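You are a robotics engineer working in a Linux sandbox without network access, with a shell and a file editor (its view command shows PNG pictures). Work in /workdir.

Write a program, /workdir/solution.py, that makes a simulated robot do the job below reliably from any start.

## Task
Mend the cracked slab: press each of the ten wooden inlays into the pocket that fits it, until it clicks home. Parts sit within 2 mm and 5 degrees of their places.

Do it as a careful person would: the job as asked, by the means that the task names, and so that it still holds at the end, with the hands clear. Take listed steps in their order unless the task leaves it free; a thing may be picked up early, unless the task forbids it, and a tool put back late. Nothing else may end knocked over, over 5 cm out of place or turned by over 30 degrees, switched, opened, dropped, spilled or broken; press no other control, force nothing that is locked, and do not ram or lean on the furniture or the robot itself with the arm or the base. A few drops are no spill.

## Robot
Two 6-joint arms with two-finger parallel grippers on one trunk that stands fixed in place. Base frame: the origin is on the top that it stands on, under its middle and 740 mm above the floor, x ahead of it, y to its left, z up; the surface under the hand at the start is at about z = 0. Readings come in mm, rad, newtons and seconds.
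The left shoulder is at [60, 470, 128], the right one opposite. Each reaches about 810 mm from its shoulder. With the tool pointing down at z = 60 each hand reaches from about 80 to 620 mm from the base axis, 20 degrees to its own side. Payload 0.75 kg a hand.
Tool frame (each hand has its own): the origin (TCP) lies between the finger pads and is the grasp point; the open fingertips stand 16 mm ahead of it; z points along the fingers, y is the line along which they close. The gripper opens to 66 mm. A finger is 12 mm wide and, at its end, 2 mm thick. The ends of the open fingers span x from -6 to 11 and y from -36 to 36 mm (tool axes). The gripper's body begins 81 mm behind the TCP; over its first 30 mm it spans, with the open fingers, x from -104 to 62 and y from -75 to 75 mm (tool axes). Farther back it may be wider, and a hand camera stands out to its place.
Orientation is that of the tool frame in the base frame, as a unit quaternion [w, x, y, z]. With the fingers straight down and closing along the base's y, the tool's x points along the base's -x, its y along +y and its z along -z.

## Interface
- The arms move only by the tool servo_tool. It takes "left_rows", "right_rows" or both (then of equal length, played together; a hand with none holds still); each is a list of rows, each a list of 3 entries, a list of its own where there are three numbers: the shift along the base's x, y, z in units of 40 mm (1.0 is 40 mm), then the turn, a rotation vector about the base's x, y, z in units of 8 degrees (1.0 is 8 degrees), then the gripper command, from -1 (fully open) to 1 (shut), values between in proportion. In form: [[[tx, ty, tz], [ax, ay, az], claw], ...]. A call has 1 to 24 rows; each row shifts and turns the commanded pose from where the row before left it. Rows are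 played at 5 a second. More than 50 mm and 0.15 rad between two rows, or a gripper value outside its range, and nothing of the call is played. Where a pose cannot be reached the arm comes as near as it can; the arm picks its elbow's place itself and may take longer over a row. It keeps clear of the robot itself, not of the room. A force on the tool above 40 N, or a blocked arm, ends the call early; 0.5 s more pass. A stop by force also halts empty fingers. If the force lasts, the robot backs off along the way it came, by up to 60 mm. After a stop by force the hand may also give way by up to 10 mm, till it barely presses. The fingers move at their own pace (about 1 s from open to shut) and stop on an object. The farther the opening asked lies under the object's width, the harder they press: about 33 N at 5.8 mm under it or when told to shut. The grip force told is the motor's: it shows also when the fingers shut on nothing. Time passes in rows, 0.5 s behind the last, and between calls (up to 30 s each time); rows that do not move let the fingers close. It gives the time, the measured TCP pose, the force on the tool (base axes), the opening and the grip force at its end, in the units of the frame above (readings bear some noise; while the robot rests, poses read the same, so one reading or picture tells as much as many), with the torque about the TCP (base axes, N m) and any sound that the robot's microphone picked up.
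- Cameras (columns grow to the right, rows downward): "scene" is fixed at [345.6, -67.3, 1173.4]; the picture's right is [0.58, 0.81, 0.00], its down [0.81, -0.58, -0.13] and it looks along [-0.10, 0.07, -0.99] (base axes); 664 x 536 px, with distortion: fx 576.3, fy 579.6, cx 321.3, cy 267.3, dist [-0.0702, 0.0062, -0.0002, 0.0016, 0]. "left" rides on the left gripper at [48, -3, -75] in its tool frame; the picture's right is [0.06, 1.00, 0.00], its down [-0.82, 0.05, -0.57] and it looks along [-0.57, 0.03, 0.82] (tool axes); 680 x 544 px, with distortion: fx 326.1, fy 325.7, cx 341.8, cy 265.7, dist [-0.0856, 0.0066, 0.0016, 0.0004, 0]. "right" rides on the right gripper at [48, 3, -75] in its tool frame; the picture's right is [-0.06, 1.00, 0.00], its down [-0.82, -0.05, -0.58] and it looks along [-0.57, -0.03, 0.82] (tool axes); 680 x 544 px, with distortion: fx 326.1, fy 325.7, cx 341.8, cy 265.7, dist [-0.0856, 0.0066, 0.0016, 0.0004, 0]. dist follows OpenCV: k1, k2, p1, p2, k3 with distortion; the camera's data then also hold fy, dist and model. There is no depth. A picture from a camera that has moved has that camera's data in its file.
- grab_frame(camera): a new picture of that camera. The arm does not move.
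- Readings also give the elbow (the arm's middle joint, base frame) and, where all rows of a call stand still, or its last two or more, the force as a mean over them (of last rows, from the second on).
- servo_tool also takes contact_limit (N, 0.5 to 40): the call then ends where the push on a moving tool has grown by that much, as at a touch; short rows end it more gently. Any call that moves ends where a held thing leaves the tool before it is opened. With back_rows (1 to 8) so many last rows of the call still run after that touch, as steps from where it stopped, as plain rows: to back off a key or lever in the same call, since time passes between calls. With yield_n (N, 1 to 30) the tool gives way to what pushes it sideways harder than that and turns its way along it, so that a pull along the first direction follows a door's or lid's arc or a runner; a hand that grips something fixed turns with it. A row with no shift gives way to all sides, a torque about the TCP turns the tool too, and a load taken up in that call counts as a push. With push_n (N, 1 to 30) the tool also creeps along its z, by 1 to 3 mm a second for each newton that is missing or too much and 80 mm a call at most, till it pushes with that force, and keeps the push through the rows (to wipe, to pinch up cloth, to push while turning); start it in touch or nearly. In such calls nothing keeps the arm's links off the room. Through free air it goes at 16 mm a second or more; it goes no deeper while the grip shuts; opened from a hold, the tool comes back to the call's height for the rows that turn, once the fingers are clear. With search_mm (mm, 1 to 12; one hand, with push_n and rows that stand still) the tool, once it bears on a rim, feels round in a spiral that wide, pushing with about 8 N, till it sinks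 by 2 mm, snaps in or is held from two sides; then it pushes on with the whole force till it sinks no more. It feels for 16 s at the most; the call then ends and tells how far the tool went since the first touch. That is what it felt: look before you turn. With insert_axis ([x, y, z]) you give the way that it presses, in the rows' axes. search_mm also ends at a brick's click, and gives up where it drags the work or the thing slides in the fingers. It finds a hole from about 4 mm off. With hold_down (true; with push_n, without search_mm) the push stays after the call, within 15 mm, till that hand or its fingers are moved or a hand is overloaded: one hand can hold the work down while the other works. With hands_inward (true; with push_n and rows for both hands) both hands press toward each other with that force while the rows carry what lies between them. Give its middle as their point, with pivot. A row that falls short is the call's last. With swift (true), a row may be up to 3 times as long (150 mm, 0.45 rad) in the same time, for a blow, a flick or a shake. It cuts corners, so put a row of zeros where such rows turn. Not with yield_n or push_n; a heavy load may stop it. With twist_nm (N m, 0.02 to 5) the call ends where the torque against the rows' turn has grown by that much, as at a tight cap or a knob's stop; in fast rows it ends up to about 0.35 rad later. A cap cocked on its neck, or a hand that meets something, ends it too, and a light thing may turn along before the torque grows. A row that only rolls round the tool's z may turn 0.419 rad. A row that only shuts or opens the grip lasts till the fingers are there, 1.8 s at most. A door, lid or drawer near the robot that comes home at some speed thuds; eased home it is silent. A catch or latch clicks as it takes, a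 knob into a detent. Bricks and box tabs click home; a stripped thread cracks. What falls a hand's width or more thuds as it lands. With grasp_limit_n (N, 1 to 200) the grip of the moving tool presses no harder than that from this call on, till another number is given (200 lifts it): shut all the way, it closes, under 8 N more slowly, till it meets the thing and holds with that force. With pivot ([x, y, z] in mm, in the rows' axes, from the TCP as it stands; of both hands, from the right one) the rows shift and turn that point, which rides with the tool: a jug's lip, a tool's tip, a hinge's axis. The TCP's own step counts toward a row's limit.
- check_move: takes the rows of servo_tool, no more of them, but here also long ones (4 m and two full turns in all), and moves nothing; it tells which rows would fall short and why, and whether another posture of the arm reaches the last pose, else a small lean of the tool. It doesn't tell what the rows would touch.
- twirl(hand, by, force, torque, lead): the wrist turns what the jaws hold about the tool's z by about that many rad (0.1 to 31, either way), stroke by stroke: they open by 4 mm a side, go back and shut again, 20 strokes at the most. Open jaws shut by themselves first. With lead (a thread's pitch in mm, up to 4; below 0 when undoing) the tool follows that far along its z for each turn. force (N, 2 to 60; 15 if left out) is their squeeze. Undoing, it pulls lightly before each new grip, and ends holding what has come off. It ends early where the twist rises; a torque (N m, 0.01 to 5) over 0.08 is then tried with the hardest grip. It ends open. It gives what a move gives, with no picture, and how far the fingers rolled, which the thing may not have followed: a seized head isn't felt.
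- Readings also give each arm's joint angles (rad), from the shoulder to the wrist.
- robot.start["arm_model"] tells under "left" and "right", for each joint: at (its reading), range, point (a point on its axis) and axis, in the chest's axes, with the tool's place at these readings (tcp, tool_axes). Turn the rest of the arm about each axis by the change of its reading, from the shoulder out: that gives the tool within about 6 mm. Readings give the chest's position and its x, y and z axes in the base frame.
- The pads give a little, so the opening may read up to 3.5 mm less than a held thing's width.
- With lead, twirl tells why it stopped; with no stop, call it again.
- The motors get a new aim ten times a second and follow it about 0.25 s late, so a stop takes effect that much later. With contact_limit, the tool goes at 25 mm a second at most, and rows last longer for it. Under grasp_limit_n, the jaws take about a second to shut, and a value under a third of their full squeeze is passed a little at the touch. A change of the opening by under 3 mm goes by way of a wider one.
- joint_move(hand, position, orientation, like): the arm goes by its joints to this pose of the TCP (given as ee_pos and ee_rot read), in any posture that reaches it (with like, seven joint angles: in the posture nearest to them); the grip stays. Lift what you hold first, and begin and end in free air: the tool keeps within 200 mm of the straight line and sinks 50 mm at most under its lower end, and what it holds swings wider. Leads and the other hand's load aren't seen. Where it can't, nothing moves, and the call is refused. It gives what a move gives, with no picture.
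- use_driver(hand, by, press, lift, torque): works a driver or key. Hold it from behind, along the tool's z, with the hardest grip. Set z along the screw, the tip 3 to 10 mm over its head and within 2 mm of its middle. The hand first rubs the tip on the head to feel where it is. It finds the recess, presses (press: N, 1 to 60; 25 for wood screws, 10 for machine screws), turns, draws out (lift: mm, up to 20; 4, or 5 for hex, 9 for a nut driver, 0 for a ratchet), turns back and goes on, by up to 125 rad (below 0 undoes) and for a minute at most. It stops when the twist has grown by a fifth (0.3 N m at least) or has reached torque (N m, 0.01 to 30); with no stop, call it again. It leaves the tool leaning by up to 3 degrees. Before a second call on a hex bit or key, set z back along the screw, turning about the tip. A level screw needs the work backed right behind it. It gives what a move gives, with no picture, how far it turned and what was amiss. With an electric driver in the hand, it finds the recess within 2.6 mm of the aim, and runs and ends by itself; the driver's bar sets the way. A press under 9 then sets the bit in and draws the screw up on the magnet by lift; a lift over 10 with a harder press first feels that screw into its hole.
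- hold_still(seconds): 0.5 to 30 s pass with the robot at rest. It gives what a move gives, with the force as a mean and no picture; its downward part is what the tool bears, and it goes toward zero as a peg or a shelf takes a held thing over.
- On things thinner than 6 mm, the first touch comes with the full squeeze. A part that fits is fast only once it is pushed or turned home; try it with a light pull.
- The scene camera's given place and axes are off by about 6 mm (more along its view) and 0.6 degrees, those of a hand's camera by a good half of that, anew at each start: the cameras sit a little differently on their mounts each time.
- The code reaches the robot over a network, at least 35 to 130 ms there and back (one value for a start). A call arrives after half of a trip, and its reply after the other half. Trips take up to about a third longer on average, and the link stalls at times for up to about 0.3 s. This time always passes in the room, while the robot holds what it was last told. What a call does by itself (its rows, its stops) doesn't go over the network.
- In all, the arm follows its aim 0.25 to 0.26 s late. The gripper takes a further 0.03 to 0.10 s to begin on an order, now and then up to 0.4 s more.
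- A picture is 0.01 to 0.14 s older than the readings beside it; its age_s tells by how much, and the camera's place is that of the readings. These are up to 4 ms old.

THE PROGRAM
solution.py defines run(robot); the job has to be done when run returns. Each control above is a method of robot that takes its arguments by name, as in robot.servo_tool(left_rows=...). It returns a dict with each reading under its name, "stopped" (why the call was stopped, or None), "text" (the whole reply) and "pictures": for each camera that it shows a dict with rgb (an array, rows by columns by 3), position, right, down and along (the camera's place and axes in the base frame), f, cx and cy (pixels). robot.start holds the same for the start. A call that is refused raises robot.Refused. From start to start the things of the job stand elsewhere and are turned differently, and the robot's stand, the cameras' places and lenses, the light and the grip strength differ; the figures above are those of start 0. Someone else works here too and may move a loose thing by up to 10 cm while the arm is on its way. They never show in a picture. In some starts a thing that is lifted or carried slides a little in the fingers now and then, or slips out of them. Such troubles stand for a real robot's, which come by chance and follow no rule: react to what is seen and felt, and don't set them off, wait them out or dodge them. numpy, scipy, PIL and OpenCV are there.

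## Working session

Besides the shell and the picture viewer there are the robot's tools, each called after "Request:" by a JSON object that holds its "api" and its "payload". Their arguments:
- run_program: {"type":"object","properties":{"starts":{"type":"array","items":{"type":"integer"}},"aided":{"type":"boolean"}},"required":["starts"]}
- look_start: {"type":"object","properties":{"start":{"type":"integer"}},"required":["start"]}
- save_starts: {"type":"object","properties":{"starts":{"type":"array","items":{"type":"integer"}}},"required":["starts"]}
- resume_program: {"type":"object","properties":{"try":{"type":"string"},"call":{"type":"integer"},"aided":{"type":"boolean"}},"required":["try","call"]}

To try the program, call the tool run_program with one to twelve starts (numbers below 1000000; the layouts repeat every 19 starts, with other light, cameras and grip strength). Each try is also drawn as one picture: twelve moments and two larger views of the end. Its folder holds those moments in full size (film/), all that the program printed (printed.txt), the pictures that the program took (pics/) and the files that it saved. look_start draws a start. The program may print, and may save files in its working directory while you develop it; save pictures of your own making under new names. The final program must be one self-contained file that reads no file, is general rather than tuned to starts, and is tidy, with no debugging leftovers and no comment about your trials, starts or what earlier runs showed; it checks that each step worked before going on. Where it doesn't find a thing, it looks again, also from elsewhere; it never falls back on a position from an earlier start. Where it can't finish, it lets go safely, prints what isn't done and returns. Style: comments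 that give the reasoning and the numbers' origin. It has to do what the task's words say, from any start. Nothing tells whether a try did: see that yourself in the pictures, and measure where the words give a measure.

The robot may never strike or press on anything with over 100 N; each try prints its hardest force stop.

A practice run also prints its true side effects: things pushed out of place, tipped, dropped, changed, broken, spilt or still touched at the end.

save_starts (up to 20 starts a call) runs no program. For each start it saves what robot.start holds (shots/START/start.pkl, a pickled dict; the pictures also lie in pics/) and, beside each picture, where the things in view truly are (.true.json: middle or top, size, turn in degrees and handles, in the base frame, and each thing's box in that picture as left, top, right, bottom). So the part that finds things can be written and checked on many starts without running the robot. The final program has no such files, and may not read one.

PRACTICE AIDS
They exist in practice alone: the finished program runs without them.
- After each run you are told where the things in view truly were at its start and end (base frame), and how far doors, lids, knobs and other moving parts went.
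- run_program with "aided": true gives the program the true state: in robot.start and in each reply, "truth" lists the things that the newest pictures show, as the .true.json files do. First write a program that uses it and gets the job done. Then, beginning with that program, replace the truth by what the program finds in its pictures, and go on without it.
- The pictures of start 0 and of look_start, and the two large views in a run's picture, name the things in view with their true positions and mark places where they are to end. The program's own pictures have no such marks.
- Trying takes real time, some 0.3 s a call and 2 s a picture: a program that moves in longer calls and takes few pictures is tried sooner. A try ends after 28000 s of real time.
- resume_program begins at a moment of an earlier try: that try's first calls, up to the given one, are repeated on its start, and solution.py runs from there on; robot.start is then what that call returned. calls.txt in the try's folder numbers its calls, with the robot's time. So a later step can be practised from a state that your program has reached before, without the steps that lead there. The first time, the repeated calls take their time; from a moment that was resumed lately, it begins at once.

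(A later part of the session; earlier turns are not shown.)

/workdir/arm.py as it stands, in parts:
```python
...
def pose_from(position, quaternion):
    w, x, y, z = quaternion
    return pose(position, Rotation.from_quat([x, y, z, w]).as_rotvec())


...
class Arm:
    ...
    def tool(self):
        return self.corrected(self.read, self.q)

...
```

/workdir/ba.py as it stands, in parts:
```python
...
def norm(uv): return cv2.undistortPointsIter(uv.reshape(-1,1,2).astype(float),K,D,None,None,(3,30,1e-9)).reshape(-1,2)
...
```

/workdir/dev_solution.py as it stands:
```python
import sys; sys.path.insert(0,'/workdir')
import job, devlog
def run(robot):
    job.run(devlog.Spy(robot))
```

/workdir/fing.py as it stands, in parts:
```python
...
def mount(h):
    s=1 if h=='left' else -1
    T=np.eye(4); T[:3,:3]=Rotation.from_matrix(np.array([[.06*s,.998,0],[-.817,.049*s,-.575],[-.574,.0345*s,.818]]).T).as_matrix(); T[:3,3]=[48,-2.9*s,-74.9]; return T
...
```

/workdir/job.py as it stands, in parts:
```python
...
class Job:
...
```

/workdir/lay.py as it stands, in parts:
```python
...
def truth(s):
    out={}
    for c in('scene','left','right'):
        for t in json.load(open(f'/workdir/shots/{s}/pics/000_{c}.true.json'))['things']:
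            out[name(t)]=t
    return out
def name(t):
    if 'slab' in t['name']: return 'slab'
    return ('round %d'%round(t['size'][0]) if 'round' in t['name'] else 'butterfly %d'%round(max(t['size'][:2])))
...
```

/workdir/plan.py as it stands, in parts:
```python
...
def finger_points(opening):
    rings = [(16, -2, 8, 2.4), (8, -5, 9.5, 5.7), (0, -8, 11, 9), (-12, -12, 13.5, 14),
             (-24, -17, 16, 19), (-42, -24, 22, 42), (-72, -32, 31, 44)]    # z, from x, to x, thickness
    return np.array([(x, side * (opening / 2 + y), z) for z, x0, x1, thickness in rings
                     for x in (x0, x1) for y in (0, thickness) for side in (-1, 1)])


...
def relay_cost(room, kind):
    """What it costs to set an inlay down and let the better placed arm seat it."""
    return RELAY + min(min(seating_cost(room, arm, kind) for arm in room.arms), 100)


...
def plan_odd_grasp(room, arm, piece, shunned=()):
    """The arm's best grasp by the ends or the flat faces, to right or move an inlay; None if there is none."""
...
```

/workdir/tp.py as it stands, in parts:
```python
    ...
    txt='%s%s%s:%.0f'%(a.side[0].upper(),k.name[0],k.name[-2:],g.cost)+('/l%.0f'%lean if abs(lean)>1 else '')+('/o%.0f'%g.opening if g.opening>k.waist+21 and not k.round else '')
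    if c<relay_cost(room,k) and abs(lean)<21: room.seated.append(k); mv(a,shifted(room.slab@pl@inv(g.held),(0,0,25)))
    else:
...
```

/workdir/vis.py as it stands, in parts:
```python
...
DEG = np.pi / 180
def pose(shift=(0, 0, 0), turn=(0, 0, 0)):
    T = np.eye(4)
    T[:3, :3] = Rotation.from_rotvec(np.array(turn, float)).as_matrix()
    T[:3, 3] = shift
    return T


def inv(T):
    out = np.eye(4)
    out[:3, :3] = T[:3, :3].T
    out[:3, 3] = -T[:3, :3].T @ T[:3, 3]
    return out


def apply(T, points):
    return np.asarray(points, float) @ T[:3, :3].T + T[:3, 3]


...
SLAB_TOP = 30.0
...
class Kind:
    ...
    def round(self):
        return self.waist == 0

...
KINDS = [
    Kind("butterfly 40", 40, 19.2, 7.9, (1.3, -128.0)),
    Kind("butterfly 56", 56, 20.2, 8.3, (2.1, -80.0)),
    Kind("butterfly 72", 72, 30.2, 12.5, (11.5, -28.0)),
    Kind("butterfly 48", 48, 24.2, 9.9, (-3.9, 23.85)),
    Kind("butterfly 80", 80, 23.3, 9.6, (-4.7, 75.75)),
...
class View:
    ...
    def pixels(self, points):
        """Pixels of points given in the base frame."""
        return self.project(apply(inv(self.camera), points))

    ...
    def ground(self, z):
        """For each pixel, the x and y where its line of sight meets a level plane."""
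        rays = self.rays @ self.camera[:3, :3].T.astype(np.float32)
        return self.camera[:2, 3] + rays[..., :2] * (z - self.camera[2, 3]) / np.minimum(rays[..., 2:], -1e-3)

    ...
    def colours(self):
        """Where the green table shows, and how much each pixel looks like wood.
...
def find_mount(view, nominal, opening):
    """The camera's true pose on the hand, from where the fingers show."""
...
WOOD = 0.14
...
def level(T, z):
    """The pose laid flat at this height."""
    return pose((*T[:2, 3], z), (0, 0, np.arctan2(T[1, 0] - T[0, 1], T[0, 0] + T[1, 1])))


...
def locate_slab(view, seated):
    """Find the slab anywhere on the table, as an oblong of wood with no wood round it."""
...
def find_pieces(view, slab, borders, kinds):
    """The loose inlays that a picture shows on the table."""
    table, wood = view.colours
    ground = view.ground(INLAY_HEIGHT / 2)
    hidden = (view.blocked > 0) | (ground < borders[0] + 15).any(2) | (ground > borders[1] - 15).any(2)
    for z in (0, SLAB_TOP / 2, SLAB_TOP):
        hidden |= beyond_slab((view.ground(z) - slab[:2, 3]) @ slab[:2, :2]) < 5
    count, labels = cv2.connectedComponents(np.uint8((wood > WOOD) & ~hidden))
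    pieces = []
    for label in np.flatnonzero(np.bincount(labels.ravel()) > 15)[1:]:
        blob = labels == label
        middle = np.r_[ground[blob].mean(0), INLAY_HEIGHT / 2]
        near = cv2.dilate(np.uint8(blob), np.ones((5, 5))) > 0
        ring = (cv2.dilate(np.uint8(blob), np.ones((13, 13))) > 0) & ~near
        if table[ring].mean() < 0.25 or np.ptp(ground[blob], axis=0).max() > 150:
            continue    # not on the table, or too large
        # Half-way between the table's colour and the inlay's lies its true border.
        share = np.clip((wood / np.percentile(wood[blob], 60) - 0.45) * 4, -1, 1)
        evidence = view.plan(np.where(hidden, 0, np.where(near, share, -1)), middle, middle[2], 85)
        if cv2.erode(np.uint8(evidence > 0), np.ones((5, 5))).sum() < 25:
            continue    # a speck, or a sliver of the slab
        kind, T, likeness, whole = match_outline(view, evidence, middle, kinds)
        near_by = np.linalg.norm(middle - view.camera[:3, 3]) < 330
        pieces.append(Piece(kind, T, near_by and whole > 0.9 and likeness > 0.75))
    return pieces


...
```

```bash
cd /workdir && python - <<'E'
s=open('tp.py').read()
s=s.replace("if g]\n","if g]\n    if not any(g.cost<9 for g in G): G+=[g for g in (plan_odd_grasp(room,a,p) for p in room.loose for a in arms) if g]\n")
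s=s.replace("    if c<relay_cost(room,k) and abs(lean)<21:","""    txt+=("" if g.at_waist else "ODD")+("/roll%.0f"%np.degrees(np.arcsin(g.tool[2,1])) if abs(g.tool[2,1])>.05 else "")
    if g.at_waist and c<relay_cost(room,k) and abs(lean)<21 and apply(inv(g.held),finger_points(0)[:8])[:,2].min()>11.5:""")
open('tp.py','w').write(s)
E
cat > ts.py <<'E'
"""scene + mount perception at saved starts"""
from lay import *
from plan import *
import sys
np.set_printoptions(precision=1,suppress=True,linewidth=200)
for s in map(int,sys.argv[1:]):
    d=pickle.load(open(f'shots/{s}/start.pkl','rb')); v=View(d['pictures']['scene'])
    fit=locate_slab(v,[]); slab=level(v.told@fit.T,SLAB_TOP); v.camera=slab@inv(fit.T)
    borders=np.percentile(v.ground(0)[v.colours[0]],(0.3,99.7),axis=0)
    P=find_pieces(v,slab,borders,KINDS); T=truth(s); sl=T.pop('slab')
    vis={name(t) for t in json.load(open(f'/workdir/shots/{s}/pics/000_scene.true.json'))['things']}-{'slab'}
    to=pose((*sl['centre'][:2],30),(0,0,(sl['yaw']+90)*DEG))@inv(slab); txt=[]
    for p in P:
        m=apply(to,p.middle); n=min(T,key=lambda n:np.linalg.norm(m[:2]-T[n]['centre'][:2])); e=np.linalg.norm(m[:2]-T[n]['centre'][:2])
        if e>25: txt.append('FALSE %s %s'%(p.kind.name,m))
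        else:
            vis.discard(n)
            if n!=p.kind.name or e>6: txt.append('%s as %s %.0f'%(n,p.kind.name,e))
    ms=[]
    for h in('left','right'):
        w=View(d['pictures'][h]); nom=inv(pose_from(d[h+'_ee_pos'],d[h+'_ee_rot']))@w.told; ms.append(find_mount(w,nom,66).share)
    print(s,s%19,'%.2f'%fit.share,np.round(sl['centre'][:2]),sl['yaw'],'mount %.2f %.2f'%tuple(ms),'bright',np.median(v.rgb[v.colours[0]],0),txt,'missed',vis or '')
E
(python tp.py 4 11 9 > /tmp/a.txt; python ts.py 100 101 102 103 104 105 106 107 >>/tmp/a.txt) &  python ts.py 108 109 110 111 112 113 114 115 116 117 118 119 > /tmp/b.txt; wait; cat /tmp/a.txt /tmp/b.txt
```

```text
4 16 7s gap37 Lb64:0 Rb56:0 Rr22:0 Lr16:6/l-20 Lb72:9>(211,36) Rb72:0 Lb40:9>(187,36) Rb40:0 Lr30:9>(187,36) Rr30:0 Rb48:14/l10/o61ODD>(260,-450) Rb48:1/l7 Rb88:17/l-20/o43>(211,-12) Lb88:0 Lb80:31/l-35/o49>(502,206) Lb80:0/l7
11 15 7s gap44 Lb64:0 Rr22:0 Lb80:0/l7 Rr16:2/l14 Rb88:9>(211,-36) Lb88:0 Lb72:9>(162,36) Rb72:0 Lb40:9>(187,36) Rb40:0 Lr30:9>(211,36) Rr30:0 Rb48:14/l7 Rb56:17/l-40/o66ODD>(527,-231) Rb56:0
9 14 6s gap29 Rb56:0 Rr30:0 Rr22:0 Rr16:1/l14 Lb80:2/l7 Rb48:2/l14 Rb88:9>(162,-36) Lb88:0 Lb72:9>(138,36) Rb72:0 Lb40:19/l-40/o53ODD>(162,36) Rb40:0 Lb64:35/l28/o50/roll12>(478,158) Lb64:0
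100 5 0.74 [368. -50.] -90.0 mount 1.00 0.99 bright [114. 126. 102.] ['butterfly 88 as butterfly 80 3'] missed 
101 6 0.81 [ 318. -100.] -90.0 mount 0.99 1.00 bright [129. 135. 105.] ['butterfly 48 as butterfly 40 3'] missed 
102 7 0.68 [368. -50.] -90.0 mount 0.99 0.99 bright [ 98. 111.  89.] ['round 30 as round 22 5', 'butterfly 72 as butterfly 64 2', 'butterfly 48 as round 22 15'] missed 
103 8 0.79 [318.   0.] -90.0 mount 1.00 0.99 bright [120. 124.  94.] ['butterfly 88 as butterfly 80 7', 'butterfly 72 as butterfly 64 2', 'butterfly 80 as butterfly 64 5'] missed 
104 9 0.62 [ 318. -100.] -90.0 mount 0.99 1.00 bright [120. 133. 107.] ['butterfly 48 as butterfly 40 5', 'butterfly 88 as butterfly 80 5'] missed 
105 10 0.89 [368. -50.] -90.0 mount 1.00 0.95 bright [124. 128. 100.] ['butterfly 64 as butterfly 56 2', 'butterfly 48 as round 22 13'] missed 
106 11 0.90 [368. -50.] -90.0 mount 1.00 1.00 bright [117. 129. 106.] [] missed 
107 12 0.79 [318. 100.] -90.0 mount 1.00 0.98 bright [119. 130. 106.] ['FALSE round 16 [393.2 366.5  11. ]', 'butterfly 80 as butterfly 48 16'] missed 
108 13 0.79 [318.   0.] -90.0 mount 1.00 0.99 bright [123. 139. 107.] ['butterfly 48 as butterfly 40 2', 'butterfly 80 as butterfly 56 10'] missed 
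109 14 0.93 [368.  50.] -90.0 mount 1.00 1.00 bright [116. 128. 106.] ['butterfly 72 as butterfly 64 3'] missed 
110 15 0.64 [368. -50.] -90.0 mount 1.00 1.00 bright [130. 145. 118.] [] missed 
111 16 0.86 [368.  50.] -90.0 mount 0.99 0.99 bright [137. 151. 119.] ['butterfly 64 as butterfly 56 3', 'butterfly 48 as butterfly 40 1', 'butterfly 88 as butterfly 64 12', 'round 22 as round 16 4'] missed 
112 17 0.75 [368.  50.] -90.0 mount 0.95 0.99 bright [131. 133.  98.] ['butterfly 64 as round 22 24'] missed {'round 16'}
113 18 0.72 [318.   0.] -90.0 mount 0.99 0.99 bright [126. 137. 105.] ['butterfly 48 as butterfly 40 4', 'butterfly 64 as butterfly 40 16'] missed 
114 0 0.76 [318.   0.] -90.0 mount 1.00 0.97 bright [109. 118.  93.] ['butterfly 88 as butterfly 80 2'] missed 
115 1 0.69 [318.  50.] -90.0 mount 0.99 0.99 bright [103. 118.  95.] ['butterfly 72 as butterfly 48 13', 'butterfly 48 as butterfly 40 2'] missed 
116 2 0.83 [368. 100.] -90.0 mount 1.00 0.95 bright [127. 135. 102.] ['round 30 as round 16 8', 'butterfly 80 as round 16 6', 'butterfly 72 as butterfly 64 2'] missed 
117 3 0.69 [318.   0.] -90.0 mount 1.00 0.99 bright [131. 132.  98.] ['FALSE butterfly 56 [647.6 648.1  11. ]', 'butterfly 72 as butterfly 56 7'] missed 
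118 4 0.70 [368. -50.] -90.0 mount 0.99 0.98 bright [132. 153. 131.] ['butterfly 72 as butterfly 64 1', 'butterfly 48 as butterfly 40 2'] missed 
119 5 0.84 [368. -50.] -90.0 mount 0.98 0.95 bright [138. 141. 109.] ['butterfly 64 as butterfly 56 3', 'round 16 as round 16 6', 'butterfly 48 as butterfly 40 2', 'butterfly 72 as butterfly 64 1'] missed 
```

```bash
cd /workdir && python - <<'E'
from lay import *
from plan import *
ims=[]
for s in (117,107,112):
    d=pickle.load(open(f'shots/{s}/start.pkl','rb')); v=View(d['pictures']['scene'])
    fit=locate_slab(v,[]); slab=level(v.told@fit.T,SLAB_TOP); v.camera=slab@inv(fit.T)
    borders=np.percentile(v.ground(0)[v.colours[0]],(0.3,99.7),axis=0); print(borders.ravel())
    im=np.ascontiguousarray(v.rgb[...,::-1].astype('u1'))
    for p in find_pieces(v,slab,borders,KINDS): cv2.circle(im,tuple(v.pixels(p.middle).astype(int)),14,(255,0,255),1)
    m=np.dstack([v.colours[0]*0,v.colours[0]*160,(v.colours[1]>WOOD)*255]).astype('u1')
    ims.append(np.vstack([im,m]))
cv2.imwrite('v/a.png',np.hstack(ims))
E
```

```text
[-104.  -611.   696.4  650.9]
[ -89.7 -544.   704.4  747.1]
[ -34.1 -605.   761.2  567.5]
```

View /workdir/v/a.png

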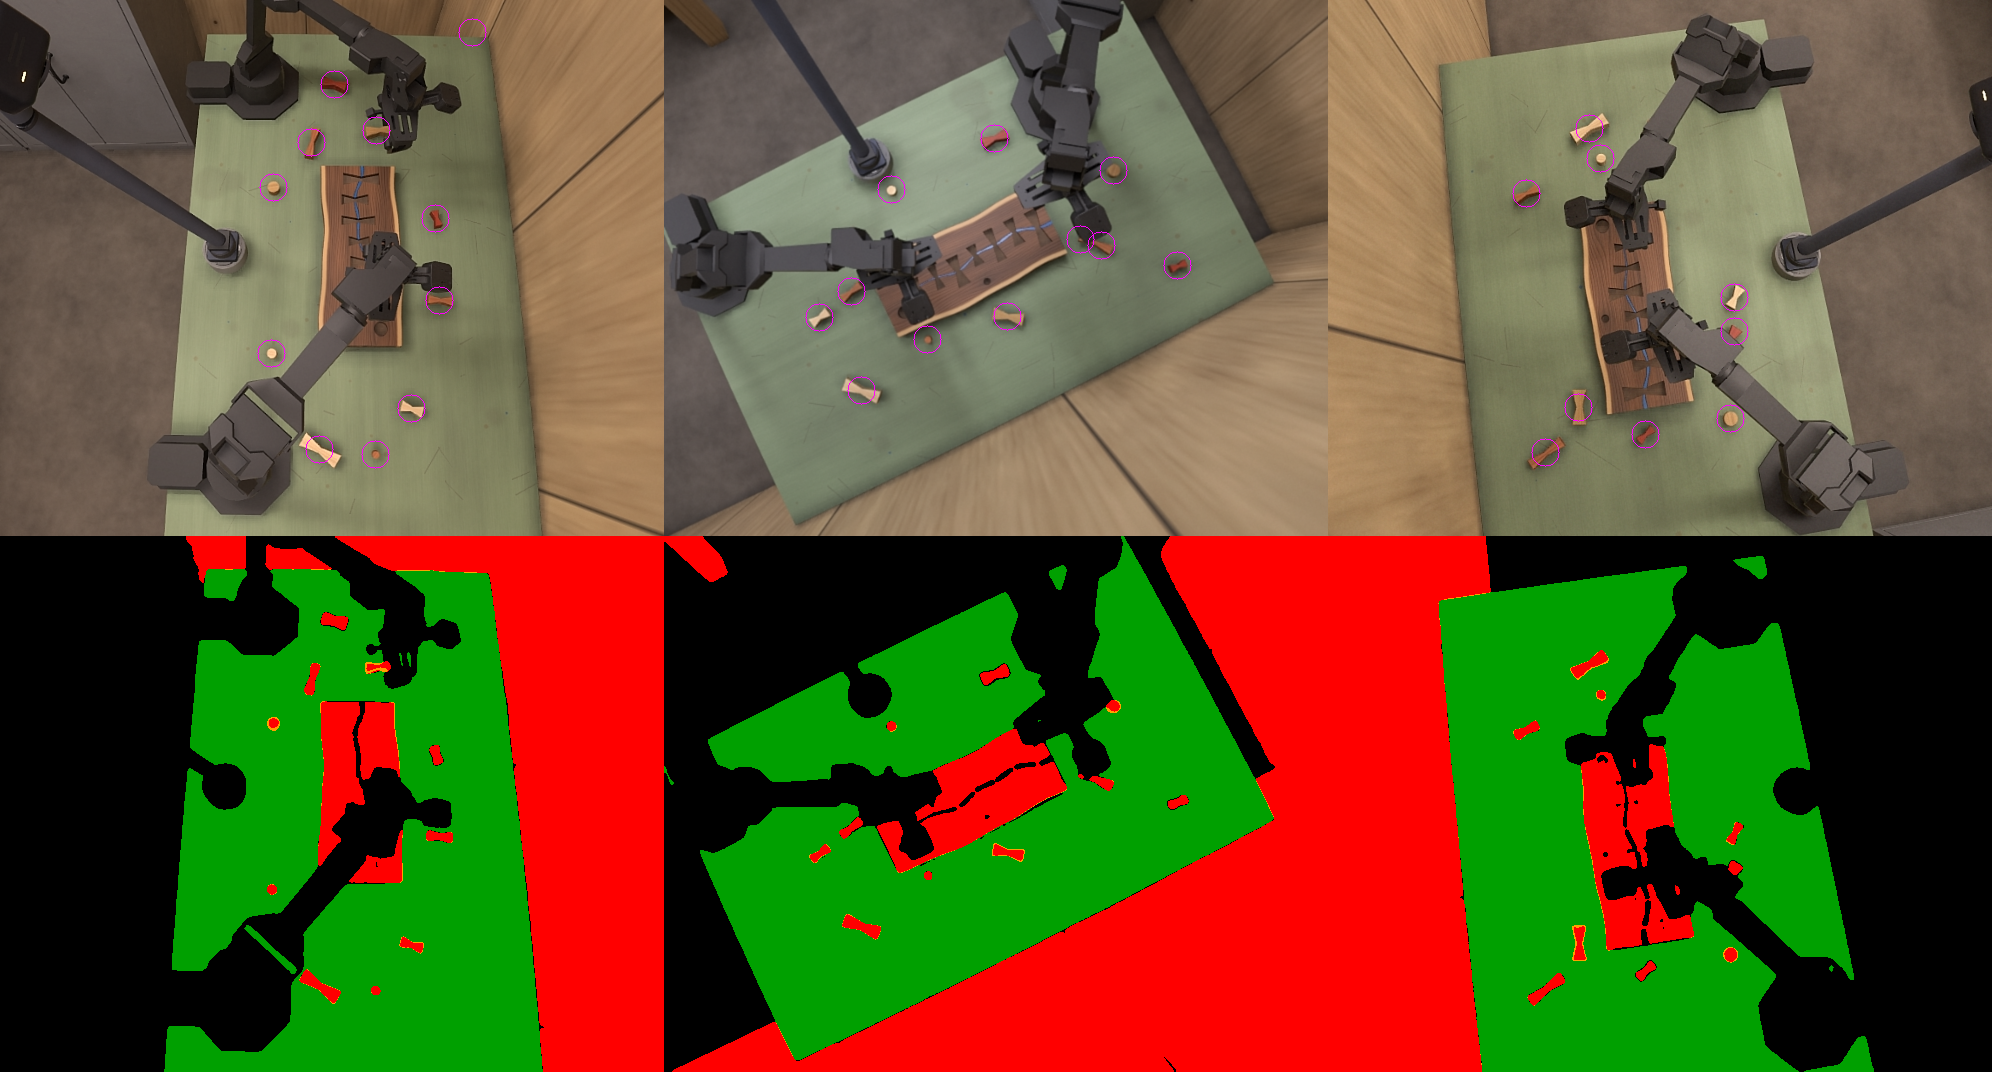

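```bash
cd /workdir && sed -i 's/(ground < borders\[0\] + 15).any(2) | (ground > borders\[1\] - 15).any(2)/(ground < borders[0] + 30).any(2) | (ground > borders[1] - 30).any(2)/' vis.py && python ts.py 117 && df -h . | tail -1 && du -sh runs && cp dev_solution.py solution.py && python -c "
import job,devlog,pickle
class R: pass
r=R(); r.start=pickle.load(open('shots/100/start.pkl','rb')); j=job.Job(r); print(j.arms[0].mount[:3,3])" && python -m pyflakes job.py 2>&1 | grep -v "may be undefined\|import \*" | head
```

```text
117 3 0.69 [318.   0.] -90.0 mount 1.00 0.99 bright [131. 132.  98.] ['butterfly 72 as butterfly 56 7'] missed 
/dev/vda        252G  2.7G   79G   4% /
1.1G	runs
[ 46.3  -4.8 -72.7]
python3.13: No module named pyflakes
```

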